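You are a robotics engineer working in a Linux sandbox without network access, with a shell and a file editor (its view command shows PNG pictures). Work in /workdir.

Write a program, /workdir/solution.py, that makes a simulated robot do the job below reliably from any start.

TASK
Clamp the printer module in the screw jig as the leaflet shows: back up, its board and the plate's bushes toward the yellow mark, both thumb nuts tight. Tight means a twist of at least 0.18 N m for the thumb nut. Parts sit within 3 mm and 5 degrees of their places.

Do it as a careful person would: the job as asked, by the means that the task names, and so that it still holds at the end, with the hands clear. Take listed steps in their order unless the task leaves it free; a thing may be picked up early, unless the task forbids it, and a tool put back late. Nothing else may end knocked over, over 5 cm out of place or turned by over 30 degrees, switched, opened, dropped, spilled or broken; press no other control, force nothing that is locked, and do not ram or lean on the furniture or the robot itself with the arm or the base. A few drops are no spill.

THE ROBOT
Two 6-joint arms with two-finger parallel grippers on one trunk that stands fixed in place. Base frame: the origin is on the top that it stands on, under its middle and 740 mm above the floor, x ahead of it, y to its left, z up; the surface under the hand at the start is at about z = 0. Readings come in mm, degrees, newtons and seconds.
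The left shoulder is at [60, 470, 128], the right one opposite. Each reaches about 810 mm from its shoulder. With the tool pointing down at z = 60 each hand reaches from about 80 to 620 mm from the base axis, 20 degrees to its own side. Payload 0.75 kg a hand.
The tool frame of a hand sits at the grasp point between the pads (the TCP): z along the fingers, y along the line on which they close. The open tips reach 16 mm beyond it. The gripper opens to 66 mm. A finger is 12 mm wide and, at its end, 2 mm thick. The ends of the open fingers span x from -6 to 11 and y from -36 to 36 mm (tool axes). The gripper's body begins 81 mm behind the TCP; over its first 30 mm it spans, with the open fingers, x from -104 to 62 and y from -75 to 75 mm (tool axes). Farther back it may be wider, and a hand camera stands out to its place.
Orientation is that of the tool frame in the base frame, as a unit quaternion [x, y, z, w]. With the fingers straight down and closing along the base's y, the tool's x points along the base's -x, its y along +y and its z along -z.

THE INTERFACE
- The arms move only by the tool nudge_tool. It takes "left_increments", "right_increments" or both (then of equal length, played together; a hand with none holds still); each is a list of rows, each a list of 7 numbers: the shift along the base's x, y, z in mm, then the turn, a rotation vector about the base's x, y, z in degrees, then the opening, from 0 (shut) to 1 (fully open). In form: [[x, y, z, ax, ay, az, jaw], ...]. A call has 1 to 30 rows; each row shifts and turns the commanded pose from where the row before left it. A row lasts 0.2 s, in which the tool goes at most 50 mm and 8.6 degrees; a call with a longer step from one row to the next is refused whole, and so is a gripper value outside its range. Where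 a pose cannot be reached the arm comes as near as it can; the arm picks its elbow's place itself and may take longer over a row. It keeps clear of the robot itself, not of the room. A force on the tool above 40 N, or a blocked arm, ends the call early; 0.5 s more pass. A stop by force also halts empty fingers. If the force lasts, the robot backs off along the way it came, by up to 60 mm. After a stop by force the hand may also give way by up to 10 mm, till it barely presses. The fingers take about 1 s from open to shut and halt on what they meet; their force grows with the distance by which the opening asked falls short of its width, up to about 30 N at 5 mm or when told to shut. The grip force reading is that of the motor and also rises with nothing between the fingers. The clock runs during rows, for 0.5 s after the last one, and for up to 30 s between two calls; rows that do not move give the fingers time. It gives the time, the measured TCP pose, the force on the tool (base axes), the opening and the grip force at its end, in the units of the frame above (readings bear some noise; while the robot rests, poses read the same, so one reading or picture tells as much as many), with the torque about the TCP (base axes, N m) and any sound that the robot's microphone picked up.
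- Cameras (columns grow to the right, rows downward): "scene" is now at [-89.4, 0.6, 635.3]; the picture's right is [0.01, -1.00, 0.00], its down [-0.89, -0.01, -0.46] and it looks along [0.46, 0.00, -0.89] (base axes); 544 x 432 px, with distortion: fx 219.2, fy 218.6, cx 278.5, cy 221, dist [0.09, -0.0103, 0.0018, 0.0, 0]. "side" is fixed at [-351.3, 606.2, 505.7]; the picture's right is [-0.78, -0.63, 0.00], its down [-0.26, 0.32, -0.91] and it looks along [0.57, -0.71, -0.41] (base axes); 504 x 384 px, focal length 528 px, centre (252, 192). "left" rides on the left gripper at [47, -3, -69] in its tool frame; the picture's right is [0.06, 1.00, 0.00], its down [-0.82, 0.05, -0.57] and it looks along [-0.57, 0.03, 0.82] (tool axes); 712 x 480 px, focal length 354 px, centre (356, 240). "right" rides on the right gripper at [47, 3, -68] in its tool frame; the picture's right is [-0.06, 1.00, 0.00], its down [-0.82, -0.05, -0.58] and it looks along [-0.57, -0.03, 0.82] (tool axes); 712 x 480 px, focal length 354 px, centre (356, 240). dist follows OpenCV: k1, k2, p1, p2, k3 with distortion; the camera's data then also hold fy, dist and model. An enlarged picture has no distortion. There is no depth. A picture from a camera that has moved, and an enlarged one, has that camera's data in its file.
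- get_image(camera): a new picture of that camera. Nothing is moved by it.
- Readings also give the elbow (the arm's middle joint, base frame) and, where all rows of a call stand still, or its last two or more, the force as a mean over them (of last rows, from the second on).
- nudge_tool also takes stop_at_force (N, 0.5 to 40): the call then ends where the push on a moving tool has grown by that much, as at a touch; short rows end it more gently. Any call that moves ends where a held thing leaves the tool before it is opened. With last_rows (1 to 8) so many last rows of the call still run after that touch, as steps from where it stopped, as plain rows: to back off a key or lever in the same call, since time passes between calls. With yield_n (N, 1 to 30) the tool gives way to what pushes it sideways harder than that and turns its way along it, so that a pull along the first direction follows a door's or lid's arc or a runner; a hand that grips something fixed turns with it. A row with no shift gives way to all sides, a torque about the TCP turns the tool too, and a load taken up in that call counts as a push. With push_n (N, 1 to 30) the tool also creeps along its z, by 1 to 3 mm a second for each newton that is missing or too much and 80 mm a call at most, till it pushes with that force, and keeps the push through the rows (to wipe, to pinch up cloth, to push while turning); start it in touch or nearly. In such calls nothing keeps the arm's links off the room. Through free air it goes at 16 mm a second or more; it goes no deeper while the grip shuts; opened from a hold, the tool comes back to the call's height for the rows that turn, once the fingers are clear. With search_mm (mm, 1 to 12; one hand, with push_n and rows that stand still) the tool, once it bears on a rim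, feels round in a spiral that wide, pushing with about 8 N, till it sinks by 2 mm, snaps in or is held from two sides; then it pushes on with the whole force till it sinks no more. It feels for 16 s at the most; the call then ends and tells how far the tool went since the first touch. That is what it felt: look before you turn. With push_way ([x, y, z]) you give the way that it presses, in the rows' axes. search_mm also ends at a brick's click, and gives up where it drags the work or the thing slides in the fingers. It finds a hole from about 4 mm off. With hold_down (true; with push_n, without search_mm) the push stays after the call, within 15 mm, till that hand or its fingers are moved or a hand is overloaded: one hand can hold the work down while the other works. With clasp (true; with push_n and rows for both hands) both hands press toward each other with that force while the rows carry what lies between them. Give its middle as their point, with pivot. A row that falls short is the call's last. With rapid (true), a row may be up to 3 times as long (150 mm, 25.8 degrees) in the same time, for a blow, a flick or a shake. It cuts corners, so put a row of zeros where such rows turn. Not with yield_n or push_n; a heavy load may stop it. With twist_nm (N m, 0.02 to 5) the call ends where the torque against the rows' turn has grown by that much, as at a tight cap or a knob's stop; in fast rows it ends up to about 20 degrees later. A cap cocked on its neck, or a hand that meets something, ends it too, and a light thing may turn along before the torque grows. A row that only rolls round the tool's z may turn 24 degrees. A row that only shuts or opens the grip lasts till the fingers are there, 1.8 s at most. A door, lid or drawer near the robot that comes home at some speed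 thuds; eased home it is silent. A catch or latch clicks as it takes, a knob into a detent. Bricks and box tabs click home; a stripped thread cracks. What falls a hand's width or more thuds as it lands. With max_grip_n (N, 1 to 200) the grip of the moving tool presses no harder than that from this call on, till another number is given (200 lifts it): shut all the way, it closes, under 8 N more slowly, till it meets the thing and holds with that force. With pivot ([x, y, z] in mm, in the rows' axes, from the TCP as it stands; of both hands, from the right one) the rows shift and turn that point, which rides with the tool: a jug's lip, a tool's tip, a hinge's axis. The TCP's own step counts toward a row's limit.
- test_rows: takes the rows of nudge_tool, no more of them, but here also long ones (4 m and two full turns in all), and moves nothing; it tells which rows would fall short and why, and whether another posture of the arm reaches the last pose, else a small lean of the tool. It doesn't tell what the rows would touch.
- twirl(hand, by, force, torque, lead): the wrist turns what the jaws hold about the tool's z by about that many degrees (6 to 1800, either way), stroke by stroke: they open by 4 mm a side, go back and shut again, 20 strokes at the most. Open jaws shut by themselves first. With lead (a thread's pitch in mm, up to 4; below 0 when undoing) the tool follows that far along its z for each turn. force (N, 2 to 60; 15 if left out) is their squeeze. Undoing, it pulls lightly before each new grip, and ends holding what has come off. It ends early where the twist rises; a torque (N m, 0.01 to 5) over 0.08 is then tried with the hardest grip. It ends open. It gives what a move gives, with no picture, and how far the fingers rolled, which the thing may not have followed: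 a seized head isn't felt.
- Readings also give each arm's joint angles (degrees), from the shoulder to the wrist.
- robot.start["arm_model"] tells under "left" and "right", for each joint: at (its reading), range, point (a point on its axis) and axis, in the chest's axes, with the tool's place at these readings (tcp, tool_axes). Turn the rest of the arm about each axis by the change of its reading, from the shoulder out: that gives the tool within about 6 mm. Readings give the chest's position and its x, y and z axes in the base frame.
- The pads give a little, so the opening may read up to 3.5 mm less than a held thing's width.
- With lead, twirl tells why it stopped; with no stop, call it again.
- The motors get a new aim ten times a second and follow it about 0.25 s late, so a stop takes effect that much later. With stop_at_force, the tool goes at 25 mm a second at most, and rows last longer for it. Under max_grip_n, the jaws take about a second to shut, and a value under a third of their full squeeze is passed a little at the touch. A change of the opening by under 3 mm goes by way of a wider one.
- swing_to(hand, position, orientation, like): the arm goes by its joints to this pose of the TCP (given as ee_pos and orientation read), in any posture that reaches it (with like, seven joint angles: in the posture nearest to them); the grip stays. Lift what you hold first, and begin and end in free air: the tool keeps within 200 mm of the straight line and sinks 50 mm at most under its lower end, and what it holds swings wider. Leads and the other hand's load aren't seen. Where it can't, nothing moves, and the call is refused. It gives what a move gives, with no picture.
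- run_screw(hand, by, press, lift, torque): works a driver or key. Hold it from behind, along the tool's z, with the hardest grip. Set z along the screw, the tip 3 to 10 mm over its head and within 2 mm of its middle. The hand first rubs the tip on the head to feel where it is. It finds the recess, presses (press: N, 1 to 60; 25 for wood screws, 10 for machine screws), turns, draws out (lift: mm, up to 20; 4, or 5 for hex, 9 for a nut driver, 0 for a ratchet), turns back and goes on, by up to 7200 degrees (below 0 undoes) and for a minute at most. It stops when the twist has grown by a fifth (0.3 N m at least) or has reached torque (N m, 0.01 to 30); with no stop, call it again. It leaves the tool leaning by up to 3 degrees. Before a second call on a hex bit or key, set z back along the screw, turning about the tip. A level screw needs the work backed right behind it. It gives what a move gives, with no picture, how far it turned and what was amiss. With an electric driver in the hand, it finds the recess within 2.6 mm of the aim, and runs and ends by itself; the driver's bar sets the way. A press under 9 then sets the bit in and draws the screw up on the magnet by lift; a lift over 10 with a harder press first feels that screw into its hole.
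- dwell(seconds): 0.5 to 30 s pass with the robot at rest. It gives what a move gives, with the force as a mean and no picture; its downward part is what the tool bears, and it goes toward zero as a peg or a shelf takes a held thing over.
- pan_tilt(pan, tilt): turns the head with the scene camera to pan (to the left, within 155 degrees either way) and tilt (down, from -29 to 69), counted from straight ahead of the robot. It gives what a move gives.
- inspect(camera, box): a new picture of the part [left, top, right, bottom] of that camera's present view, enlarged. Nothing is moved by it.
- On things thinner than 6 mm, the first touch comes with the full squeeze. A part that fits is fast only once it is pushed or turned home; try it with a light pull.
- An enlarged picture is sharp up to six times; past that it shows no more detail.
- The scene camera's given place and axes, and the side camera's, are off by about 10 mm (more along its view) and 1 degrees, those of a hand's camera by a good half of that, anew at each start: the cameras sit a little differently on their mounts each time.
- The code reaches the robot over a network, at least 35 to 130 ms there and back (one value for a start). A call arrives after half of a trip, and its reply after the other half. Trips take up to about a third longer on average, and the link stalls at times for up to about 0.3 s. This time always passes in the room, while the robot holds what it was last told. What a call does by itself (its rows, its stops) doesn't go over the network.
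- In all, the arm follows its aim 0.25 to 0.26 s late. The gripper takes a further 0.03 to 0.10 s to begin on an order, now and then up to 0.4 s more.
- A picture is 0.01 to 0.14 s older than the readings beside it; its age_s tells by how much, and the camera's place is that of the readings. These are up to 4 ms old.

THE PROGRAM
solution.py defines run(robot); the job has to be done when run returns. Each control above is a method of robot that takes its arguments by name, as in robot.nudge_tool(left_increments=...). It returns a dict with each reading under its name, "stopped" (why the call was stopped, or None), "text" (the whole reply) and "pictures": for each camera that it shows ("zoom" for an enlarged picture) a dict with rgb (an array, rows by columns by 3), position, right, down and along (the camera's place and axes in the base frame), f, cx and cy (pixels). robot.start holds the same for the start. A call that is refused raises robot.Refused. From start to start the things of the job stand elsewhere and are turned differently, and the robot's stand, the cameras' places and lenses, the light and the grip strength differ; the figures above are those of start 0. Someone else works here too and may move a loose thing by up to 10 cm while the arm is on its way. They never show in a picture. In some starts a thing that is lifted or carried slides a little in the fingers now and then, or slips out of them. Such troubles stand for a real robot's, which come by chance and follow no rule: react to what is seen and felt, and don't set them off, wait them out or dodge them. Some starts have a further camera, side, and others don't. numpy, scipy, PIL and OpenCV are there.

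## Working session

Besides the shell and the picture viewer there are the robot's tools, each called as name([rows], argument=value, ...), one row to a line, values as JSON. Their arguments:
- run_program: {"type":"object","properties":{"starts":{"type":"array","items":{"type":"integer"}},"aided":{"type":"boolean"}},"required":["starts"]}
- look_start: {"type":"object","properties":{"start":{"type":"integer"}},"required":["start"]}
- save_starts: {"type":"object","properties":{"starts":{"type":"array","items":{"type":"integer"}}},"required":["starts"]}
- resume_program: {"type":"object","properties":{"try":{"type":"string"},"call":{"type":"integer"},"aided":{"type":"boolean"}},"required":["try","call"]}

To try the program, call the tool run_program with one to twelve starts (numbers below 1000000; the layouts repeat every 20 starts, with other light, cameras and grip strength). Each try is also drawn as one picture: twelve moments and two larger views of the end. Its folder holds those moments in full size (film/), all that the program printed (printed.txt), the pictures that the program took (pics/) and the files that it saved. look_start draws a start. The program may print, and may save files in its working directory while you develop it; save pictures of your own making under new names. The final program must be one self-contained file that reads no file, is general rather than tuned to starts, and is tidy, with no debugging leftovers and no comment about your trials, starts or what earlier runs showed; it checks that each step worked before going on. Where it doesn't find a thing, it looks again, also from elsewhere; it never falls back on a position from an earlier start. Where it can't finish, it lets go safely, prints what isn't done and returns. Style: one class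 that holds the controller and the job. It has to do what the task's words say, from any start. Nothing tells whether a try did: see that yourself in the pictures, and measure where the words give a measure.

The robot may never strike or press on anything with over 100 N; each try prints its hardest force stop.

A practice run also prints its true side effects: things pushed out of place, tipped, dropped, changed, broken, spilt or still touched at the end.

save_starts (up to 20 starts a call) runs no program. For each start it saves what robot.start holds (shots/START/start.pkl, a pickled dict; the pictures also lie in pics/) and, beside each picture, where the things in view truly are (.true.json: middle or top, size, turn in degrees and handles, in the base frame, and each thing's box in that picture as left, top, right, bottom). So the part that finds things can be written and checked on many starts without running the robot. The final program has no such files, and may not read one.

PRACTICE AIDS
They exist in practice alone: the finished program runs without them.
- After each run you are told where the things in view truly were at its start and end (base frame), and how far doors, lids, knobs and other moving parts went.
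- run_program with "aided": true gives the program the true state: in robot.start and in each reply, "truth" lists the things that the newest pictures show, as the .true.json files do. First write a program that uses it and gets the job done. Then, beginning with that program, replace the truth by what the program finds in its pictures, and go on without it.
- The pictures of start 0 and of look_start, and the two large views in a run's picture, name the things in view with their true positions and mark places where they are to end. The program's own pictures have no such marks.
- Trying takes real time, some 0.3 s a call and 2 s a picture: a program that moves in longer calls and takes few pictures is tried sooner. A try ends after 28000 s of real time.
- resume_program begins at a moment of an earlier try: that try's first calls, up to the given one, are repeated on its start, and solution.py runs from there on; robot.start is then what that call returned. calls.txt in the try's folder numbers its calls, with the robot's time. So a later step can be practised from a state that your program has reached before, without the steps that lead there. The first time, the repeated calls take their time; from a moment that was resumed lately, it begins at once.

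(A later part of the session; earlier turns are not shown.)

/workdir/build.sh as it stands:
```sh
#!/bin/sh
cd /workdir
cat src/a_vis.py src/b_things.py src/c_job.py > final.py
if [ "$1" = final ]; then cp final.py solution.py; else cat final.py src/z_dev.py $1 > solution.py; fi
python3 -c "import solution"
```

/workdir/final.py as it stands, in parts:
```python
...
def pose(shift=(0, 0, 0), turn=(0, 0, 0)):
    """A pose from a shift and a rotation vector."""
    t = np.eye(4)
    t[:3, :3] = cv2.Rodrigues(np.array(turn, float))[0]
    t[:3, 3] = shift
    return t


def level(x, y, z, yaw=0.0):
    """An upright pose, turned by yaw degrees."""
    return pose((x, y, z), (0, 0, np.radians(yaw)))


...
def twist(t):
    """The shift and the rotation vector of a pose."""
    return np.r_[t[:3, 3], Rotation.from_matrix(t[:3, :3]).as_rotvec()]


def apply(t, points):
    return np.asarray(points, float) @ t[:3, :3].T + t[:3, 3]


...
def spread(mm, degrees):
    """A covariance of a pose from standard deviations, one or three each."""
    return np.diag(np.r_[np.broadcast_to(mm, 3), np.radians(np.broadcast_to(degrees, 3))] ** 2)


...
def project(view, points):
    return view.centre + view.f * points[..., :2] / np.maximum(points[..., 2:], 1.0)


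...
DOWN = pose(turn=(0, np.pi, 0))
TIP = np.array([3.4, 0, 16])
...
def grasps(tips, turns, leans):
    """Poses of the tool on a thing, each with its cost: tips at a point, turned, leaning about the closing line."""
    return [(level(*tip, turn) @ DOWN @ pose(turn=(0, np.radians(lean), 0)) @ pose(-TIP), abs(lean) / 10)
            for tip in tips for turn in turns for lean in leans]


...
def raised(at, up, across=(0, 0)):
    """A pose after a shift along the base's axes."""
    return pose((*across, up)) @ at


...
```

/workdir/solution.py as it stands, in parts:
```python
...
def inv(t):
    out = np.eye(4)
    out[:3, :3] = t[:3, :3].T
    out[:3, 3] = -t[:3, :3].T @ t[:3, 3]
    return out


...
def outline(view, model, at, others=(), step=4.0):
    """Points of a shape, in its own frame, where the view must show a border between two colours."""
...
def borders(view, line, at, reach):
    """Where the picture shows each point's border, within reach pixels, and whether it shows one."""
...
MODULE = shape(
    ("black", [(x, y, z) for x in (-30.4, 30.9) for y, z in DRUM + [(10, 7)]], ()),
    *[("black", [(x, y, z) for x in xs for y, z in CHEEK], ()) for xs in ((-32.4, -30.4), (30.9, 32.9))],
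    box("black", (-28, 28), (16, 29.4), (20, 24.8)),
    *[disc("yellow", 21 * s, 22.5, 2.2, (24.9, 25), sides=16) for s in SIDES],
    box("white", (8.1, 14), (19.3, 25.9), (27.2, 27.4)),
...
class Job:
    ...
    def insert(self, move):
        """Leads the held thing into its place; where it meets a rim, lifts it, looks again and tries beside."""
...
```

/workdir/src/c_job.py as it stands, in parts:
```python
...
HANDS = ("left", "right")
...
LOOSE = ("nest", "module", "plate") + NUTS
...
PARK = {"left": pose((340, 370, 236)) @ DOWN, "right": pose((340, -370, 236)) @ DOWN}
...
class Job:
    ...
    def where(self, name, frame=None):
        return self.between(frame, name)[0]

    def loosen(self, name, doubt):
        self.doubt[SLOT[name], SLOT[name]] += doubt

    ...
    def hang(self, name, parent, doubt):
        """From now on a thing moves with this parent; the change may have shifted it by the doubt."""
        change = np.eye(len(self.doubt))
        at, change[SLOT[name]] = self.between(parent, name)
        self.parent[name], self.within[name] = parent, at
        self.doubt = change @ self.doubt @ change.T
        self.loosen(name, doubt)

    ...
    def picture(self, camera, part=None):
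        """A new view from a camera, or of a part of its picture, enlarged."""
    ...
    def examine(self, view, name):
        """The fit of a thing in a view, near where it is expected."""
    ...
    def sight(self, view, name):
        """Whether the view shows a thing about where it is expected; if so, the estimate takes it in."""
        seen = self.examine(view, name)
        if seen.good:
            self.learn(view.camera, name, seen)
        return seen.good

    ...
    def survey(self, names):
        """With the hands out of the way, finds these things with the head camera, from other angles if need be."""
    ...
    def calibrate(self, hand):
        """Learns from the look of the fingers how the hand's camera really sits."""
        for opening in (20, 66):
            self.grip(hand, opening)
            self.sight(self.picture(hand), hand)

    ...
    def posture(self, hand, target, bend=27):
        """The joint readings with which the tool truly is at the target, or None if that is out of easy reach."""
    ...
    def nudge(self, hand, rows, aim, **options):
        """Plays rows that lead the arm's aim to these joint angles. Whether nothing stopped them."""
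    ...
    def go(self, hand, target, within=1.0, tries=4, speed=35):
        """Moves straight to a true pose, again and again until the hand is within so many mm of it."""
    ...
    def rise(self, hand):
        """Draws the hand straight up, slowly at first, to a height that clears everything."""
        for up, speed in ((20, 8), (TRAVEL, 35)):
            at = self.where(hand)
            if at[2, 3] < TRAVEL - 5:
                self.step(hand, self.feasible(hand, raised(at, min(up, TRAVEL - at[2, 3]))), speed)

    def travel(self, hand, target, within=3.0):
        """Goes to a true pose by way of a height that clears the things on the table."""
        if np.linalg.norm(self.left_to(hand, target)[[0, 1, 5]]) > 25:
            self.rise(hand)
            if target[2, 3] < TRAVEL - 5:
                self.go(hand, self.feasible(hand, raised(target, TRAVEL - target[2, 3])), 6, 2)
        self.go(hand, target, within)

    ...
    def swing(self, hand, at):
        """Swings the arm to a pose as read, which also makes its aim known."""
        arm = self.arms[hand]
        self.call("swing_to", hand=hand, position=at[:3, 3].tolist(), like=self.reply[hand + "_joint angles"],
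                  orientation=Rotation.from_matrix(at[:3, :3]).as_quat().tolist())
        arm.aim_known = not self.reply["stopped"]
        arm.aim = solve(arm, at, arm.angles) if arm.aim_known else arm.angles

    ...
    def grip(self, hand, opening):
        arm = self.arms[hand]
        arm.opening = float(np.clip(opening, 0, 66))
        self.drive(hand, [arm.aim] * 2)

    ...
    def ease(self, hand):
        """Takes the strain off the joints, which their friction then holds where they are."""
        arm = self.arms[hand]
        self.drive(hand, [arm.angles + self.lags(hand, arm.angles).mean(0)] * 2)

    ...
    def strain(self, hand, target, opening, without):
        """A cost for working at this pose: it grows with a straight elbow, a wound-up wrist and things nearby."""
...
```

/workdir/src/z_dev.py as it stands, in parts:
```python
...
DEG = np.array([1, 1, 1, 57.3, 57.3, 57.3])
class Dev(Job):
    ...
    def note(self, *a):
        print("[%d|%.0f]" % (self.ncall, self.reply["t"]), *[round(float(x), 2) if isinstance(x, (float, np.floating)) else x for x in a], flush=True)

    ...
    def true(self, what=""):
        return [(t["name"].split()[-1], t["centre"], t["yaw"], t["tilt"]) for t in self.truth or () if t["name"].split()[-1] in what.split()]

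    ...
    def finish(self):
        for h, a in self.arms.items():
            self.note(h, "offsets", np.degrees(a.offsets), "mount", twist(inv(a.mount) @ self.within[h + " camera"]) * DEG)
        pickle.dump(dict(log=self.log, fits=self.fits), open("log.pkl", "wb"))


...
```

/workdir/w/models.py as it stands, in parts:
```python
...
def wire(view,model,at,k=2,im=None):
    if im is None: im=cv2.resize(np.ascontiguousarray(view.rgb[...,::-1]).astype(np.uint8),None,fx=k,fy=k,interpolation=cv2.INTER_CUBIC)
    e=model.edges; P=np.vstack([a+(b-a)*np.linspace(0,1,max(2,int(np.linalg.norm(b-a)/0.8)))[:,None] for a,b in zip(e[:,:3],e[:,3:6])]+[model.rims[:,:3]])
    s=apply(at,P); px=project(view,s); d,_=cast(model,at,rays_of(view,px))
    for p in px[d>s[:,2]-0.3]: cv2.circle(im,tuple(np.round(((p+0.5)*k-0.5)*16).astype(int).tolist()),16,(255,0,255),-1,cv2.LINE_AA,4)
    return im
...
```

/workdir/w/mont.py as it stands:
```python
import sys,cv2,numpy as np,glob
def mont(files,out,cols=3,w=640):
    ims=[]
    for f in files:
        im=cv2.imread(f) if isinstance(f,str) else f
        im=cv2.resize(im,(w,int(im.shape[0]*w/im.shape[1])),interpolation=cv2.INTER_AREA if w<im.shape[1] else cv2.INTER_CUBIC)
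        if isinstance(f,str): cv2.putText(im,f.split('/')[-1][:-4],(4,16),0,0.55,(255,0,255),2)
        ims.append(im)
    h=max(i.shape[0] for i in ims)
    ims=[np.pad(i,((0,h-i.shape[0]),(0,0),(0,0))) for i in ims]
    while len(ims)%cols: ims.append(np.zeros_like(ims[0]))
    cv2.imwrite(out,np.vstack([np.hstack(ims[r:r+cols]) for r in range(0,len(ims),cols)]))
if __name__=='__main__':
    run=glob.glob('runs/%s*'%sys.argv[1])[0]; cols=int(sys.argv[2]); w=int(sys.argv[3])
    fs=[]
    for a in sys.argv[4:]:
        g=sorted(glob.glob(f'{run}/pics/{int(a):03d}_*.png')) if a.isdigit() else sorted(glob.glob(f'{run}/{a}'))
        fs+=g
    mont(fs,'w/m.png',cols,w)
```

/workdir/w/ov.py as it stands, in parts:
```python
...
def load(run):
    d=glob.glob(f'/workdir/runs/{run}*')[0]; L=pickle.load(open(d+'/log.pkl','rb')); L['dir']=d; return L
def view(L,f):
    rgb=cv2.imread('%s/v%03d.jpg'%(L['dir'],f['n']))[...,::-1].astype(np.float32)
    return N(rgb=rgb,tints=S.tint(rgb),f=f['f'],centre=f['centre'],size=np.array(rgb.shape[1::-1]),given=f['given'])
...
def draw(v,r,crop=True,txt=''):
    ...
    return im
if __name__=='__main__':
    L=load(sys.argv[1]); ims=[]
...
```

```bash
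cd /workdir && sed -n 1,75p runs/013_start5/printed.txt | cut -c1-250; ls runs/013_start5 | head -20; ls runs/013_start5/film
```

```text
[1|2] swing left [-24.92 210.18   8.05   0.23   1.03  -0.11]
[2|3] swing right [  -8.76 -245.83    9.6    -0.12    1.26    0.11]
[5|4]   see jig s sup 0.98 n 405 sur 1.68 [-1.36 -8.35 14.61  1.   -0.16  0.64] 
[5|4]   see jig s sup 0.67 n 341 sur 1.55 [ 1.4   8.67 15.03 -0.35  0.2   0.53] 
[6|4]   see nest s sup 0.99 n 248 sur 0.83 [-4.72  3.57 -0.91  0.14 -0.02  1.5 ] 
[11|4]   see plate s sup 0.86 n 242 sur 0.96 [ 6.06  6.29 -0.57  0.37 -0.21  0.5 ] 
[12|4]   see nut 1 s sup 0.97 n 56 sur 0.85 [-9.95  4.8  -0.22  0.02  0.01  0.24] 
[13|4]   see nut 2 s sup 0.97 n 56 sur 0.9 [-11.21  -1.4   -0.19  -0.02   0.07  -0.89] 
[32|43] grip left 20 -> 20.2 0.1
[33|43]   see left l sup 0.92 n 230 sur 1.61 [-3.62 -3.11 -0.47  0.48 -0.52  0.01] 
[34|45] grip left 66 -> 65.9 0.0
[35|45]   see left l sup 0.98 n 248 sur 0.64 [-0.13  0.02  0.24  0.13 -0.22 -0.2 ] 
[36|47] grip right 20 -> 20.2 0.1
[37|47]   see right r sup 0.89 n 252 sur 1.39 [ 5.36 -2.08 -4.32  0.2  -0.23 -0.22] 
[38|49] grip right 66 -> 65.9 0.1
[39|49]   see right r sup 0.9 n 257 sur 0.47 [ 0.13  0.01 -0.31  0.06 -0.07  0.13] 
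[39|49] checkpoint 
[39|49] PLAN nest [232.33 136.51  -0.01] left cost 1.23 grasp [ 43.7  -26.15  23.94] [-0.    0.98  0.21] to jig [ 0.  0. 12.] 1.1s
[40|54]     step l 223.7 left [ 0.35  1.02  0.52 -0.05 -0.12 -0.27] lag [ 0.07 -0.34 -0.67  0.04  0.18 -0.45] F [-5.2, 10.8, -4.7]
[41|54]   see nest l sup 0.95 n 241 sur 1.64 [ 2.17 17.5   1.24  0.65  0.05 -3.35] 
[42|56]     step l 63.0 left [-0.12  0.06 -0.21  0.2   0.07  0.15] lag [ 0.12 -0.07 -0.03 -0.19 -0.05 -0.09] F [1.4, -3.9, 5.8]
[43|56]   see nest l sup 0.95 n 261 sur 0.67 [ 0.15  0.29 -0.51 -0.38  0.24 -0.11] 
[44|58]     step l 40.4 left [-0.77 -0.72  0.86 -0.23  0.24  0.21] lag [-0.16 -0.23 -0.84  0.18 -0.08 -0.2 ] F [-6.5, 8.6, 1.0]
[45|58]   see nest l sup 1.0 n 212 sur 1.39 [-0.12  0.24 -1.36 -0.3  -0.05  0.02] 
[46|59]     step l 8.5 left [-0.75 -1.2  -0.52 -0.02  0.15  0.11] lag [-0.07 -0.   -0.13  0.3  -0.08 -0.07] F [1.4, -2.6, 6.1]
[47|61]     step l 22.6 left [-0.51 -0.4  -2.84  0.03  0.25  0.24] lag [ 0.07  0.28 -0.02  0.42 -0.35  0.23] F [2.3, -1.1, 10.4]
[49|64] grip left 0 -> 11.4 32.9
[50|65]     step l 25.0 left [-0.72 -0.2   0.6   0.02  0.24  0.06] lag [-0.   -2.25 -0.92  0.12  0.48  0.09] F [-0.1, 1.4, -7.1]
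[51|65]   see nest l sup 0.98 n 198 sur 1.01 [ 0.71 -0.32 -0.6  -1.11  0.65 -0.2 ] 
[52|68]     step l 20.0 left [ 0.26 -0.37 -0.06  0.1  -0.05 -0.13] lag [ 0.06 -2.13 -1.02  0.01  0.43  0.07] F [-1.4, 1.4, -8.0]
[53|69]     step l 40.6 left [ 0.08 -0.33 -1.54  0.17  0.03  0.06] lag [ 0.1  -1.95 -0.97 -0.04  0.32  0.2 ] F [-1.2, 0.8, -8.0]
[54|70] STOPPED stopped in row 2 (left hand): the held thing left the tool; the commanded pose is now the measured one
[54|70] TROUBLE the left arm was stopped
[56|73] grip left 32 -> 32.2 0.0
[57|74] swing left [-0.35  0.08 -0.38 -0.05 -0.11 -0.06]
[58|77]     step l 254.7 left [-0.21 -0.57 -1.26 -0.1   0.27 -0.  ] lag [-0.14 -1.39 -0.84  0.01  0.32  0.14] F [-0.9, -1.1, -7.8]
[66|78]   see plate s sup 0.86 n 240 sur 0.56 [-2.94 -3.55  0.24  0.22  0.03  0.46] 
[67|78]   see nut 1 s sup 0.98 n 57 sur 0.19 [-0.31  1.27 -0.14  0.02  0.01 -0.45] 
[68|78]   see nut 2 s sup 0.97 n 55 sur 0.2 [ 0.19 -1.21 -0.1   0.    0.04  0.75] 
[71|88]   see nest s sup 0.53 n 130 sur 0.43 [ 4.69  1.11 -0.14 -0.04 -0.07 -0.72] BAD
[92|110] checkpoint 
[92|110] TROUBLE the nest is nowhere to be seen
[92|110] left offsets [-0.47  0.77 -1.12  0.61 -0.37  2.7 ] mount [ 3.14 -2.27 -1.9   0.47  0.16  0.44]
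[92|110] right offsets [-0. -0.  0.  0.  0.  0.] mount [2.18 1.99 6.81 0.19 0.13 0.19]
calls.txt
film
film.png
log.pkl
pics
printed.txt
solution.py
state_39.pkl
state_92.pkl
v004.jpg
v005.jpg
v006.jpg
v007.jpg
v008.jpg
v009.jpg
v010.jpg
v011.jpg
v012.jpg
v013.jpg
v015.jpg
00_0s.png
01_10s.png
02_23s.png
03_32s.png
04_40s.png
05_54s.png
06_71s.png
07_78s.png
08_88s.png
09_99s.png
10_110s.png
11_118s.png
```

```bash
cd /workdir && python3 w/mont.py 013_start5 3 600 v004.jpg v007.jpg v008.jpg v009.jpg v010.jpg v061.jpg; python3 -c "
import json
print([ (t['name'],t['centre'],t['yaw']) for t in json.load(open('shots/5/pics/000_scene.true.json'))])"; ls shots/5/pics
```

```text
000_left.json
000_left.png
000_left.true.json
000_right.json
000_right.png
000_right.true.json
000_scene.json
000_scene.png
000_scene.true.json
000_side.json
000_side.png
000_side.true.jsonTraceback (most recent call last):
  File "<string>", line 3, in <module>
    print([ (t['name'],t['centre'],t['yaw']) for t in json.load(open('shots/5/pics/000_scene.true.json'))])
             ~^^^^^^^^
TypeError: string indices must be integers, not 'str'
```

View /workdir/w/m.png

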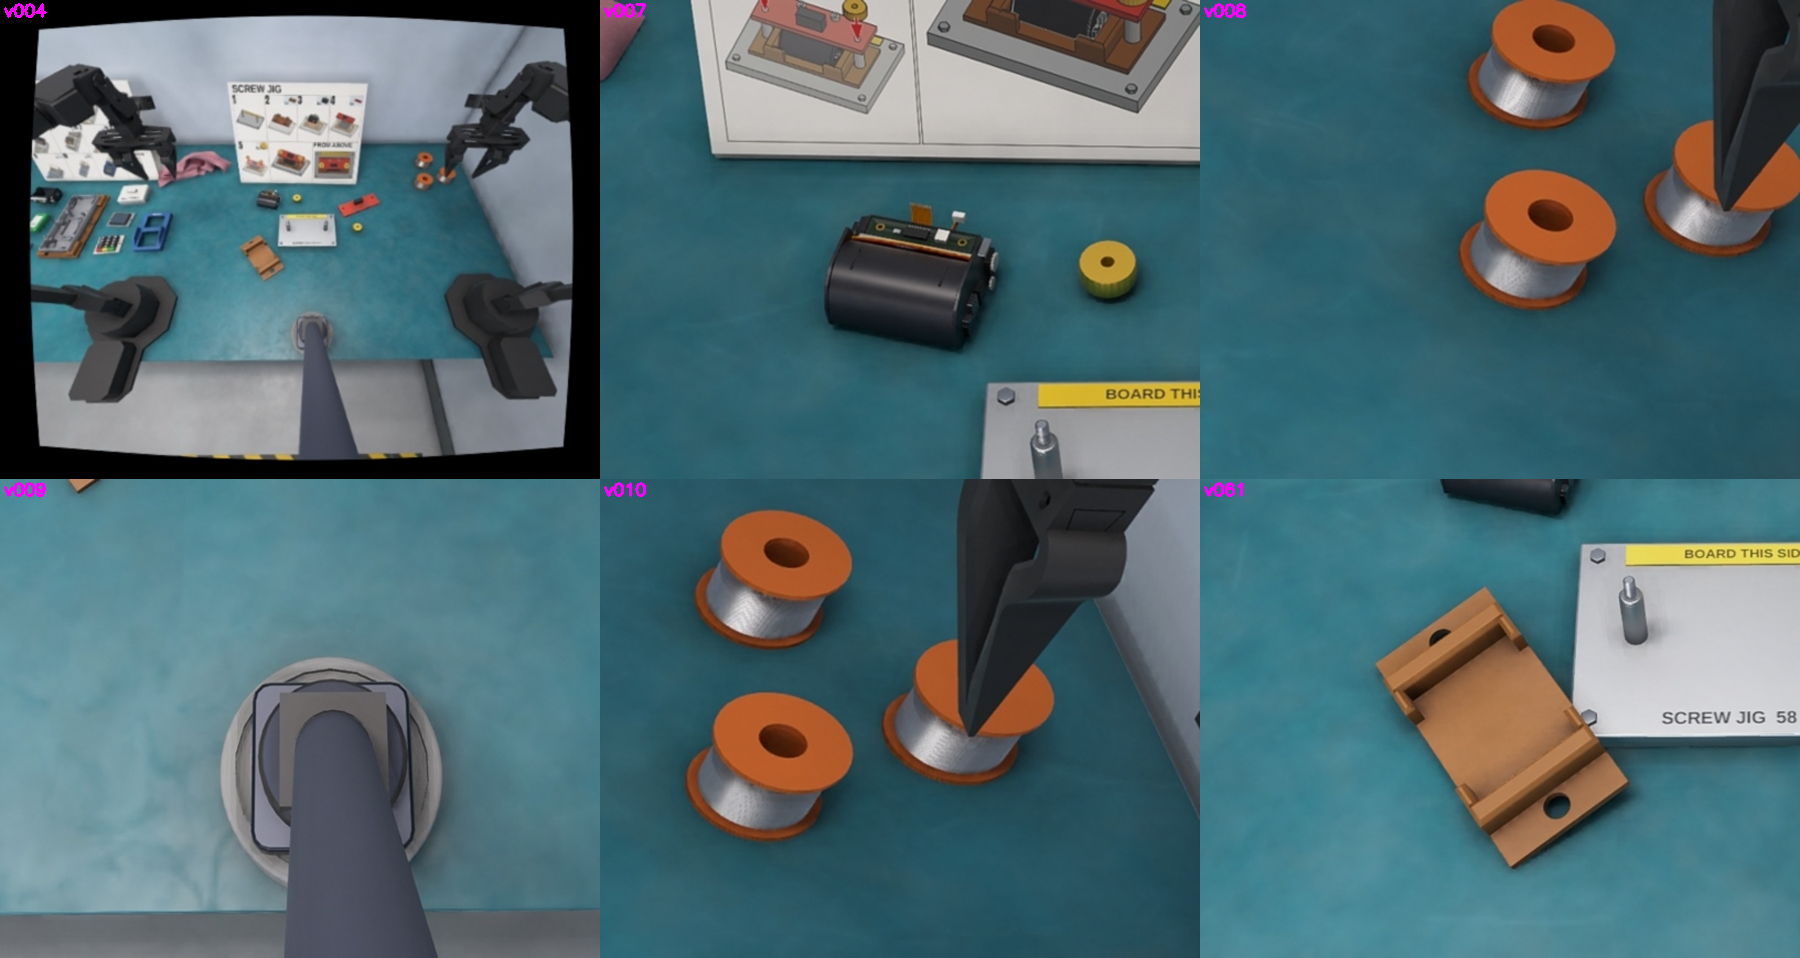

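```bash
cd /workdir && cat > w/f1.py <<'E'
import sys; sys.path.insert(0,'.'); sys.path.insert(0,'w')
import solution as S, numpy as np, cv2
from ov import *
L=load('013_start5')
fs=[f for f in L['fits'] if f['n']==7]
print([t for t in fs[0]['truth'] if 'printer' in t['name']])
ims=[]
for f in fs:
    base=S.inv(f['frames'][None]); g=base@f['guess']; s=base@f['seen'].at
    print(g[:3,3], round(np.degrees(np.arctan2(g[1,0],g[0,0]))), '->', s[:3,3], round(np.degrees(np.arctan2(s[1,0],s[0,0]))), round(f['seen'].support,2), f['seen'].count)
    ims.append(draw(view(L,f),f['seen'],txt='%.2f'%f['seen'].support))
mont(ims,'w/m.png',4,450)
E
python3 w/f1.py
```

```text
[{'name': 'bare printer module', 'centre': [437.0, 140.0, 16.0], 'size': [71.0, 62.0, 32.0], 'yaw': 76.0, 'tilt': 180, 'foot_top_z': [0.0, 32.0]}, {'name': 'printer cover', 'centre': [465.0, 610.0, 18.0], 'size': [86.0, 71.0, 35.0], 'yaw': -86.0, 'tilt': 0, 'foot_top_z': [0.0, 35.0]}]
[462. 138.   0.] 0 -> [446.49 139.18  -0.13] 0 0.18 11
[462. 138.   0.] 30 -> [435.94 120.9   -0.26] 30 0.1 12
[462. 138.   0.] 60 -> [430.79 134.84  -0.27] 60 0.23 22
[462. 138.   0.] 90 -> [432.13 134.38  -0.25] 89 0.23 20
[462. 138.   0.] 120 -> [454.47 125.13  -0.09] 119 0.36 20
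[462. 138.   0.] 150 -> [459.69 135.58  -0.03] 151 0.23 17
[462. 138.   0.] 180 -> [430.29 144.92  -0.24] -180 0.23 23
[462. 138.   0.] -150 -> [437.35 133.36  -0.2 ] -150 0.14 8
[462. 138.   0.] -120 -> [441.38 137.5   -0.16] -122 0.2 11
[462. 138.   0.] -90 -> [432.67 127.98  -0.26] -93 0.45 18
[462. 138.   0.] -60 -> [440.77 138.2   -0.18] -61 0.26 12
[462. 138.   0.] -30 -> [435.38 135.61  -0.23] -27 0.25 15
```

View /workdir/w/m.png

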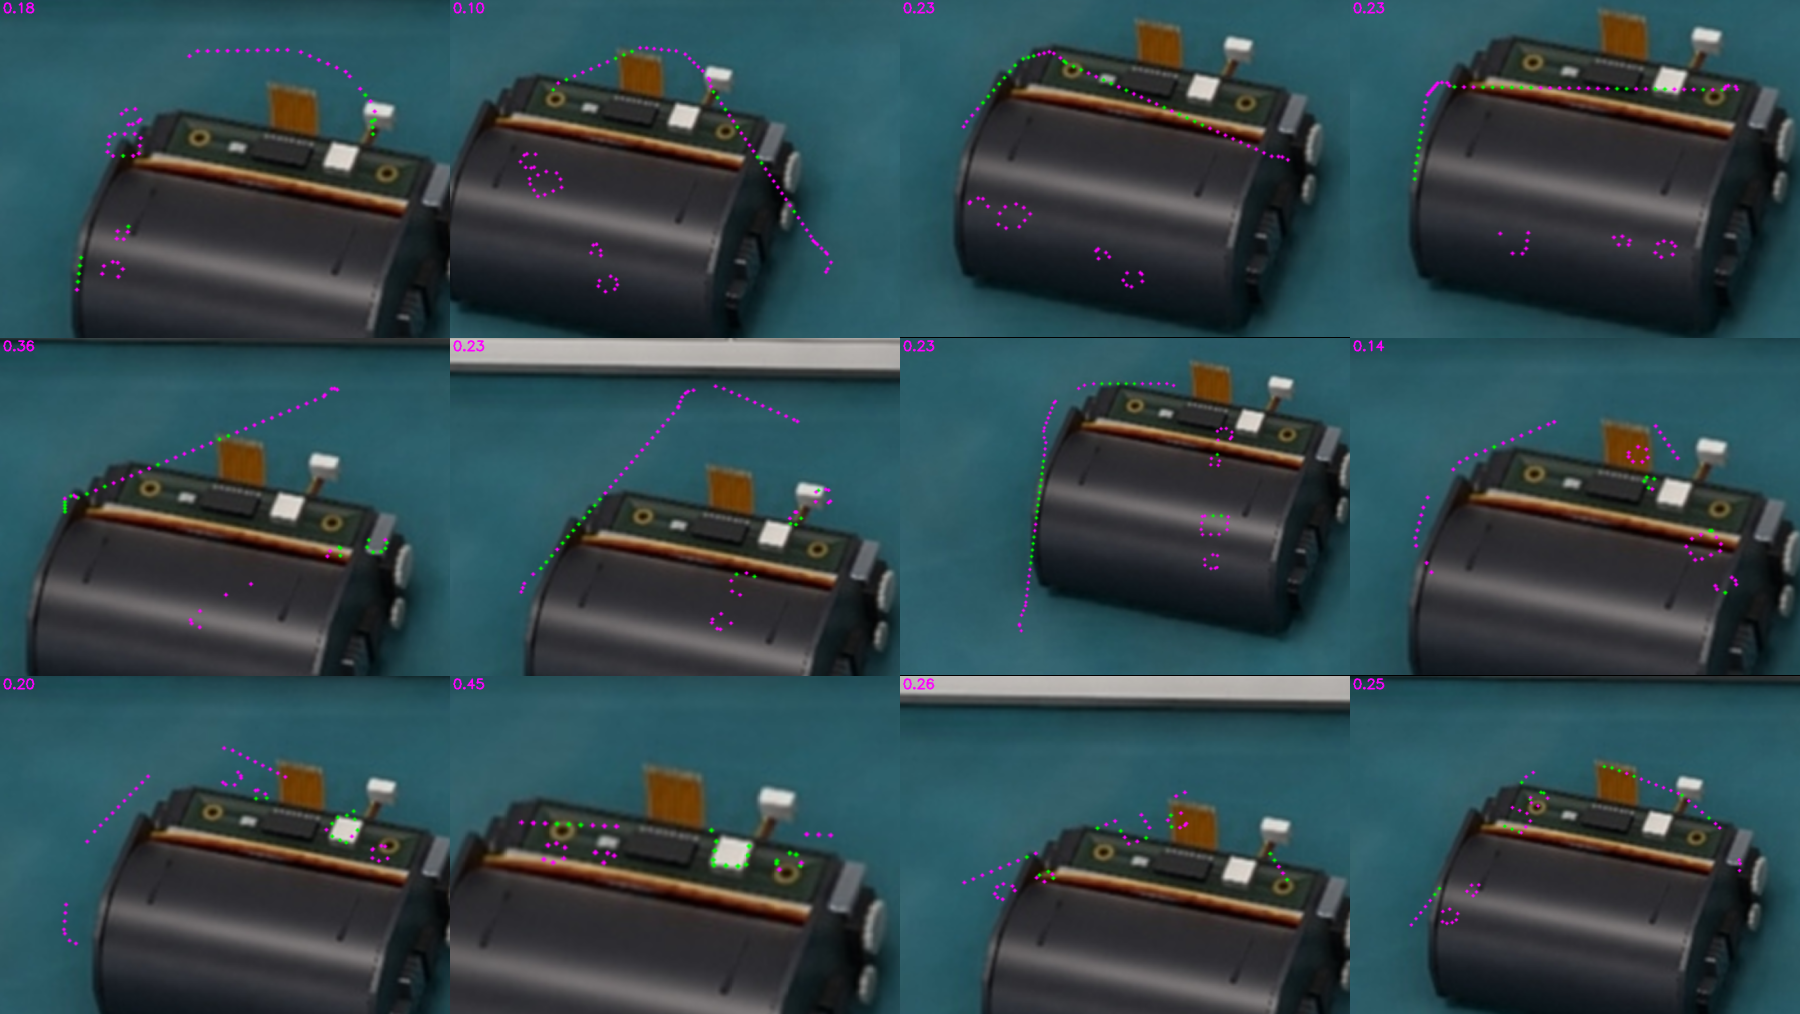

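```bash
cd /workdir && cat > src/x3.py <<'E'


def run(robot):
    job = Dev(robot)
    try:
        for hand in HANDS:
            job.swing(hand, PARK[hand])
        job.survey(("jig",) + LOOSE)
        hand = "left"
        job.calibrate(hand)
        def tool(x, y, z, turn, lean):
            return job.where("module") @ grasps([(x, y, z)], (turn,), (lean,))[0][0]
        for turn in range(0, 360, 45):
            for lean, up in ((0, 70), (25, 45), (-20, 55)):
                t = tool(0, 2, 9 + up, turn, lean)
                t = raised(t, 0, 15 * t[:2, 0])
                if job.posture(hand, t) is None:
                    continue
                job.travel(hand, t, 4)
                v = job.picture(hand)
                job.sight(v, "module")
                job.note("view", v.n, turn, lean)
        turn = min((0, 180), key=lambda a: job.strain(hand, tool(0, 4, 9, a, 0), 66, "module"))
        for x, z in ((0, 29), (0, 25), (0, 21), (0, 17), (0, 13), (0, 9), (0, 4), (-16, 9), (16, 9), (-26, 9), (26, 9), (0, 9)):
            job.travel(hand, tool(x, 4, 42, turn, 0), 2)
            job.loosen("module", spread((1.5, 1.5, 0), (0, 0, 2)))
            job.sight(job.picture(hand), "module")
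            job.go(hand, tool(x, 4, 36, turn, 0), 1.2, 3, 10)
            job.go(hand, tool(x, 4, z, turn, 0), 1.2, 1, 10)
            job.ease(hand)
            job.note("probe", x, z, "tips", apply(job.where(hand, "module"), TIP))
            job.arms[hand].opening = 0
            job.nudge(hand, [np.zeros(6)] * 10, job.arms[hand].aim, max_grip_n=10)
            job.note("   width", job.arms[hand].width, job.reply[hand + "_finger_force"])
            job.loosen("module", spread(1.5, 2))
            job.sight(job.picture(hand), "module")
            job.note("   tips after", apply(job.where(hand, "module"), TIP), twist(job.where("module")) * DEG)
            if (x, z) == (0, 9) and job.ncall > 130:
                break
            job.grip(hand, 66)
        job.arms[hand].opening = 0
        job.nudge(hand, [np.zeros(6)] * 6, job.arms[hand].aim, max_grip_n=200)
        job.note("   width", job.arms[hand].width, job.reply[hand + "_finger_force"])
        job.hang("module", hand, spread(1, 1))
        job.rise(hand)
        job.sight(job.picture(hand), "module")
        job.go(hand, raised(job.where(hand), 150), 5)
        for tilt in (90, 135):
            for roll in (0, 90, 180, 270):
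                at = pose((260, 120, 300)) @ pose(turn=(-np.radians(tilt), 0, 0)) @ DOWN @ level(0, 0, 0, roll)
                try:
                    job.swing(hand, at)
                except robot.Refused as e:
                    job.note("refused", e)
                    continue
                p = job.where("module")[:3, 3]
                x, y = project(job.overview, apply(job.where(None, "scene camera"), p))
                v = job.picture("scene", (x - 48, y - 38, x + 48, y + 38))
                job.examine(v, "module")
                job.note("shown", v.n, tilt, roll)
    except Exception:
        print(traceback.format_exc())
    job.finish()
E
./build.sh src/x3.py
```

```text
(no output)
```

run_program(starts=[0], aided=true)

```text
start 0: the program ran to its end; ended at 295 s after 203 calls; force stops 0; side effects: jig module is still touched; picture: runs/014_start0/film.png
truly, at the start (base frame, mm): module nest middle [175.0, 164.0, 11.0], turned -137.0 degrees; bare printer module middle [300.0, 241.0, 16.0], turned 87.0 degrees; guide plate middle [329.0, -197.0, 11.0], turned -39.0 degrees; thumb nut middle [115.0, -110.0, 8.0], turned 167.0 degrees; thumb nut middle [367.0, -41.0, 8.0], turned 12.0 degrees; screw jig leaflet middle [531.0, 17.0, 133.0], turned -91.0 degrees; solder reel middle [465.0, -410.0, 15.0], turned 130.0 degrees; top case middle [265.0, 500.0, 16.0], turned -88.0 degrees; pink display cloth middle [544.0, 438.0, 20.0]
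truly, at the end (base frame, mm): module nest middle [175.0, 164.0, 11.0], turned -137.0 degrees; bare printer module middle [274.0, 119.0, 296.0], turned -151.0 degrees; guide plate middle [329.0, -197.0, 11.0], turned -39.0 degrees; thumb nut middle [115.0, -110.0, 8.0], turned 167.0 degrees; thumb nut middle [367.0, -41.0, 8.0], turned 12.0 degrees; solder reel middle [465.0, -410.0, 15.0], turned 130.0 degrees; solder reel middle [495.0, -500.0, 15.0], turned 90.0 degrees; solder reel middle [575.0, -440.0, 15.0], turned 170.0 degrees; screw jig leaflet middle [531.0, 17.0, 133.0], turned -91.0 degrees
0.05  -3.6    1.03 -90.16]
[177|266] grip left 66 -> 66.0 0.0
[178|268]     step l 20.0 left [ 0.21 -0.02  0.62  0.15  0.02  0.28] lag [ 0.21 -1.98 -1.24 -0.25  0.85  0.79] F [-0.8, -0.5, -8.3]
[179|269]     step l 68.4 left [ 0.08  0.28 -0.78  0.32 -0.01  0.14] lag [ 0.29 -1.82 -1.19 -0.39  0.8   0.8 ] F [0.8, 0.1, -7.8]
[180|271]     step l 28.2 left [ 0.54 -0.65  0.16 -0.11 -0.18  0.24] lag [ 0.17 -1.84 -0.07  0.06 -0.02  0.35] F [9.4, -9.1, 0.1]
[181|272]     step l 54.0 left [-0.13 -0.61  0.36  0.08 -0.06 -0.15] lag [ 0.33 -0.08 -0.17 -0.03  0.19  0.25] F [1.0, -0.8, 4.3]
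[182|272]   see module l sup 0.97 n 173 sur 1.06 [-0.02  0.72 -0.87  0.    0.56  0.66] 
[183|274]     step l 6.6 left [-0.33 -1.04  2.24 -0.15 -0.12 -0.05] lag [ 0.44 -0.38 -0.23 -0.18  0.36  0.7 ] F [-2.7, 3.0, 1.8]
[184|275]     step l 2.5 left [-0.62  0.15  0.53 -0.15 -0.12 -0.04] lag [ 0.37 -2.11 -0.92 -0.15  0.58  0.62] F [-0.3, 0.1, -6.6]
[185|277]     step l 26.5 left [ 0.19  0.82 -0.3  -0.04  0.22 -0.23] lag [ 0.11 -0.15 -0.11  0.27  0.32 -0.38] F [2.2, -2.5, 4.4]
[186|278] probe 0 9 tips [0.57 3.93 9.07]
[187|281]    width 58.2 8.7
[188|281]   see module l sup 0.91 n 181 sur 0.91 [ 0.13  1.45  0.37 -0.28  0.74 -0.15] 
[188|281]    tips after [0.89 2.55 8.91] [290.51 233.06   0.15  -2.96   2.01 -89.8 ]
[189|283]    width 57.2 26.7
[190|285]     step l 20.0 left [-0.55  0.51  0.48 -0.1  -0.4  -0.34] lag [ 0.27 -2.29 -0.72 -0.44  0.33  0.57] F [-0.2, 0.4, -8.1]
[191|286]     step l 67.4 left [ 0.17 -0.97  0.73 -0.02  0.16 -0.03] lag [ 0.3  -1.89 -1.33 -0.1   0.86  0.59] F [-0.3, 0.1, -8.0]
[192|286]   see module l sup 0.96 n 205 sur 1.4 [-0.05  0.62  0.85  1.22  0.36  0.47] 
[193|289]     step l 150.0 left [ 1.76 -1.25 -0.49  0.08  0.06  0.21] lag [ 0.25  0.28 -1.56 -0.2   0.74  0.78] F [-7.5, 8.8, -8.9]
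[194|292] swing left [-110.5   -44.85  -26.24   69.31  -64.84  -71.17]
[195|292] shown 195 90 0
[196|294] swing left [-0.9   0.1  -0.6  -0.16 -0.47 89.79]
[197|294] shown 197 90 90
[198|294] refused it found no way there; nothing moved
[199|294] refused it found no way there; nothing moved
[200|294] refused it found no way there; nothing moved
[201|294] refused it found no way there; nothing moved
[202|294] refused it found no way there; nothing moved
[203|294] refused it found no way there; nothing moved
[203|294] left offsets [-0.33 -0.19 -0.05  2.45  3.23 -0.61] mount [ 0.96  3.08 11.15  0.13  0.86 -0.01]
[203|294] right offsets [0. 0. 0. 0. 0. 0.] mount [0. 0. 0. 0. 0. 0.]
```

```bash
cd /workdir && grep -v "  step\|grip left" runs/014_start0/printed.txt | cut -c1-160 | sed -n 8,140p
```

```text
[9|4]   see nut 1 s sup 0.95 n 53 sur 0.4 [-4.73  1.29 -0.13  0.    0.03  0.1 ] 
[10|4]   see nut 2 s sup 0.95 n 53 sur 0.33 [-0.2   3.67 -0.31  0.   -0.04  0.06] 
[12|13]   see left l sup 0.98 n 306 sur 2.4 [ 8.54 -2.54 -7.16  0.75 -0.28  0.62] 
[14|15]   see left l sup 0.99 n 304 sur 0.85 [ 0.14  0.06 -0.39  0.34 -0.1   0.23] 
[17|21]   see module l sup 0.96 n 124 sur 1.11 [-2.25 14.26 -0.32  0.96 -0.22 -1.27] 
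[17|21] view 17 0 0
[19|23]   see module l sup 0.89 n 133 sur 2.37 [ 2.83 -0.08 -0.89  1.96 -0.25 -0.68] 
[19|23] view 19 0 25
[21|26]   see module l sup 0.55 n 104 sur 1.26 [-1.75 -1.25 -1.13  0.32  0.28 -0.09] 
[21|26] view 21 0 -20
[26|35]   see module l sup 0.81 n 90 sur 0.72 [ 0.49 -0.04  0.49 -0.13 -0.18  0.25] 
[26|35] view 26 45 0
[28|37]   see module l sup 0.78 n 108 sur 0.58 [-0.38 -0.15 -0.52 -0.19 -0.02 -0.04] 
[28|37] view 28 45 25
[30|41]   see module l sup 0.82 n 74 sur 0.36 [-0.24 -0.05 -0.22 -0.18 -0.1   0.03] 
[30|41] view 30 45 -20
[35|49]   see module l sup 0.94 n 69 sur 0.42 [ 0.37  0.26 -0.12 -0.08 -0.08 -0.01] 
[35|49] view 35 90 0
[37|51]   see module l sup 0.86 n 111 sur 1.04 [-1.03 -0.46 -0.27 -0.12 -0.01 -0.09] 
[37|51] view 37 90 25
[39|54]   see module l sup 0.96 n 76 sur 1.77 [ 2.41 -0.83  0.6   0.11 -0.34 -0.16] 
[39|54] view 39 90 -20
[44|61]   see module l sup 0.75 n 71 sur 0.3 [-0.15  0.07 -0.04 -0.07 -0.07  0.13] 
[44|61] view 44 135 0
[46|64]   see module l sup 0.89 n 120 sur 1.01 [-0.69 -0.32  0.23 -0.15 -0.16 -0.21] 
[46|64] view 46 135 25
[48|68]   see module l sup 0.56 n 65 sur 0.64 [-0.54 -0.39 -0.69 -0.22  0.01  0.03] 
[48|68] view 48 135 -20
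[53|75]   see module l sup 0.81 n 100 sur 0.74 [ 0.93  0.07  0.83 -0.02 -0.13 -0.16] 
[53|75] view 53 180 0
[55|78]   see module l sup 0.97 n 139 sur 1.22 [-1.17  0.25 -0.54 -0.09 -0.12  0.01] 
[55|78] view 55 180 25
[57|82]   see module l sup 0.68 n 108 sur 1.32 [ 1.65 -0.31  0.21 -0.07 -0.2  -0.19] 
[57|82] view 57 180 -20
[64|101]   see module l sup 0.69 n 87 sur 0.46 [-0.66  0.35  0.19 -0.05 -0.04  0.06] 
[64|101] view 64 270 0
[66|104]   see module l sup 0.85 n 136 sur 0.75 [0.56 0.25 0.74 0.01 0.   0.19] 
[66|104] view 66 270 25
[68|108]   see module l sup 0.54 n 94 sur 0.87 [-1.01  0.22 -0.16 -0.01 -0.01  0.15] BAD
[68|108] view 68 270 -20
[73|116]   see module l sup 0.9 n 118 sur 0.74 [-0.69  0.24  0.47 -0.15  0.02  0.01] 
[73|116] view 73 315 0
[75|118]   see module l sup 0.79 n 125 sur 1.15 [ 0.76 -0.74 -0.29  0.06  0.04  0.21] 
[75|118] view 75 315 25
[77|122]   see module l sup 0.45 n 91 sur 1.19 [-1.31  0.08 -0.67  0.06  0.09 -0.05] BAD
[77|122] view 77 315 -20
[82|131]   see module l sup 0.72 n 141 sur 0.53 [-0.49 -0.1  -0.79  0.01  0.02  0.26] 
[85|135] probe 0 29 tips [ 0.66  3.95 29.29]
[86|142]    width 49.3 8.0
[87|142]   see module l sup 0.79 n 144 sur 2.8 [ 0.56 -4.64 -0.04  0.29 -0.76  0.47] 
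[87|142]    tips after [ 0.98  9.46 29.8 ] [280.95 234.5    0.2   -0.23  -0.96 -91.21]
[90|145]   see module l sup 0.74 n 152 sur 0.3 [ 0.11  0.11 -0.06 -0.2  -0.16 -0.06] 
[93|149] probe 0 25 tips [ 0.62  3.67 24.59]
[94|153]    width 56.1 7.8
[95|153]   see module l sup 0.7 n 151 sur 1.47 [-0.24 -2.47 -0.32 -0.53 -0.36  0.18] 
[95|153]    tips after [ 1.09  6.34 25.16] [278.92 234.61   0.02  -0.93  -1.01 -91.05]
[98|155]   see module l sup 0.79 n 155 sur 0.32 [-0.06  0.15  0.02 -0.29 -0.07 -0.  ] 
[101|160] probe 0 21 tips [ 0.23  3.53 21.16]
[102|163]    width 58.3 8.1
[103|163]   see module l sup 0.94 n 178 sur 1.74 [ 0.71 -2.26 -0.59 -2.41  0.56  0.09] 
[103|163]    tips after [-0.41  4.71 21.95] [277.11 234.01  -0.33  -2.34   1.09 -90.91]
[106|166]   see module l sup 0.96 n 162 sur 0.63 [-0.4   0.35 -0.24 -0.44  0.22 -0.05] 
[109|170] probe 0 17 tips [-0.7   2.58 16.87]
[110|173]    width 57.7 8.5
[111|173]   see module l sup 0.94 n 189 sur 0.89 [ 0.81  0.81  0.81  1.03 -0.09 -0.17] 
[111|173]    tips after [-0.71  2.95 16.08] [278.17 233.61   0.16  -1.78   0.62 -91.12]
[114|176]   see module l sup 0.97 n 169 sur 0.78 [-0.47  0.39 -0.52 -0.21  0.02  0.41] 
[117|181] probe 0 13 tips [ 1.03  3.41 13.21]
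[118|184]    width 59.0 8.6
[119|184]   see module l sup 0.93 n 183 sur 0.89 [ 0.47  0.23 -0.37 -1.65  0.39 -0.17] 
[119|184]    tips after [ 0.67  2.88 13.86] [279.06 233.27  -0.22  -2.75   2.17 -90.86]
[122|187]   see module l sup 0.96 n 167 sur 0.28 [-0.26  0.14 -0.17  0.06 -0.03  0.13] 
[125|192] probe 0 9 tips [1.06 2.03 8.26]
[126|195]    width 58.1 8.0
[127|195]   see module l sup 0.93 n 196 sur 0.26 [ 0.24 -0.29  0.12 -0.17 -0.06 -0.21] 
[127|195]    tips after [0.86 2.41 8.34] [278.96 233.18  -0.12  -2.92   2.21 -90.91]
[130|198]   see module l sup 0.95 n 161 sur 0.35 [-0.14  0.19 -0.05  0.21  0.    0.24] 
[133|202] probe 0 4 tips [0.74 2.84 4.57]
[134|206]    width 57.9 8.1
[135|206]   see module l sup 0.93 n 203 sur 0.44 [ 0.13  0.69  0.29 -0.23 -0.22 -0.08] 
[135|206]    tips after [0.79 2.2  4.41] [279.74 233.13   0.03  -3.2    2.16 -90.76]
[138|208]   see module l sup 0.95 n 155 sur 0.42 [ 0.    0.57 -0.11 -0.   -0.09  0.39] 
[141|213] probe -16 9 tips [-17.3    4.65   8.91]
[142|216]    width 57.8 9.1
[143|216]   see module l sup 0.92 n 162 sur 1.39 [ 0.57  2.15  0.01 -0.06  0.16 -1.27] 
[143|216]    tips after [-17.75   2.11   8.94] [282.22 232.63  -0.27  -3.15   2.31 -91.7 ]
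[149|224]   see module l sup 0.95 n 144 sur 0.33 [ 0.31 -0.42 -0.2   0.05  0.02  0.27] 
[152|229] probe 16 9 tips [16.1   3.87  8.39]
[153|232]    width 58.0 8.7
[154|232]   see module l sup 0.9 n 172 sur 0.98 [-0.29  1.65 -0.    0.12 -0.27  0.46] 
[154|232]    tips after [16.55  2.26  8.3 ] [283.58 232.73  -0.42  -3.19   2.04 -91.03]
[160|240]   see module l sup 0.95 n 147 sur 0.35 [-0.01  0.71  0.22 -0.05 -0.05  0.26] 
[163|245] probe -26 9 tips [-25.67   4.67   9.07]
[164|248]    width 56.5 8.0
[165|248]   see module l sup 0.95 n 159 sur 1.68 [-0.2   2.72  0.28 -0.35  0.23 -1.33] 
[165|248]    tips after [-25.84   1.31   8.8 ] [286.38 233.15  -0.51  -3.29   2.54 -92.25]
[171|256]   see module l sup 0.89 n 111 sur 0.29 [-0.02 -0.51 -0.12  0.07  0.    0.29] 
[174|261] probe 26 9 tips [25.86  4.58  8.8 ]
[175|264]    width 56.9 7.9
[176|264]   see module l sup 0.86 n 130 sur 1.83 [-0.6   2.22  0.94  0.97 -1.32  2.  ] 
[176|264]    tips after [26.65  1.78  7.44] [288.27 233.75   0.05  -3.6    1.03 -90.16]
[182|272]   see module l sup 0.97 n 173 sur 1.06 [-0.02  0.72 -0.87  0.    0.56  0.66] 
[186|278] probe 0 9 tips [0.57 3.93 9.07]
[187|281]    width 58.2 8.7
[188|281]   see module l sup 0.91 n 181 sur 0.91 [ 0.13  1.45  0.37 -0.28  0.74 -0.15] 
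[188|281]    tips after [0.89 2.55 8.91] [290.51 233.06   0.15  -2.96   2.01 -89.8 ]
[189|283]    width 57.2 26.7
[192|286]   see module l sup 0.96 n 205 sur 1.4 [-0.05  0.62  0.85  1.22  0.36  0.47] 
[194|292] swing left [-110.5   -44.85  -26.24   69.31  -64.84  -71.17]
[195|292] shown 195 90 0
[196|294] swing left [-0.9   0.1  -0.6  -0.16 -0.47 89.79]
[197|294] shown 197 90 90
[198|294] refused it found no way there; nothing moved
[199|294] refused it found no way there; nothing moved
[200|294] refused it found no way there; nothing moved
[201|294] refused it found no way there; nothing moved
[202|294] refused it found no way there; nothing moved
[203|294] refused it found no way there; nothing moved
[203|294] left offsets [-0.33 -0.19 -0.05  2.45  3.23 -0.61] mount [ 0.96  3.08 11.15  0.13  0.86 -0.01]
[203|294] right offsets [0. 0. 0. 0. 0. 0.] mount [0. 0. 0. 0. 0. 0.]
```

```bash
cd /workdir && cat > w/wire.py <<'E'
"""usage: wire.py RUN cols width n ...   crops round the module, with the wire frame if wire=1"""
import sys,os; sys.path.insert(0,'.'); sys.path.insert(0,'w')
import solution as S, numpy as np, cv2
from ov import load, view
from mont import mont
def crop(v,at,model,wire,txt,k=4):
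    px=S.project(v,S.apply(at,S.MODULE.corners)); c=(px.max(0)+px.min(0))/2; h=np.ptp(px,axis=0).max()*0.53
    s=800/(2*h); A=np.array([[s,0,400-s*c[0]],[0,s,400-s*c[1]]])
    g=255*(np.clip(v.rgb,0,255)/255)**0.65
    im=cv2.warpAffine(np.ascontiguousarray(g[...,::-1]).astype(np.uint8),A,(800,800),flags=cv2.INTER_CUBIC)
    if wire:
        line=S.outline(v,model,at,step=2.5); t,f=S.borders(v,line,at,2.5); p=S.project(v,S.apply(at,line.points)); ok=f&(np.abs(np.sum((t-p)*line.normals,1))<1.5)
        for q,o in zip(p@A[:,:2].T+A[:,2],ok): cv2.circle(im,tuple(np.round(q*16).astype(int).tolist()),28,(0,255,0) if o else (255,0,255),-1,cv2.LINE_AA,4)
    cv2.putText(im,txt,(5,25),0,0.9,(255,0,255),2)
    return im
if __name__=='__main__':
    L=load(sys.argv[1]); ims=[]
    for a in sys.argv[4:]:
        f=max([f for f in L['fits'] if f['n']==int(a) and f['name']=='module'],key=lambda f:f['seen'].support)
        ims.append(crop(view(L,f),f['seen'].at,S.MODULE,os.environ.get('wire'),a))
    mont(ims,'w/m.png',int(sys.argv[2]),int(sys.argv[3]))
E
python3 w/wire.py 014_start0 3 640 21 39 57 68 37 66 && cp w/m.png w/m1.png && python3 w/mont.py 014_start0 2 700 v195.jpg v197.jpg
```

```text
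(no output)
```

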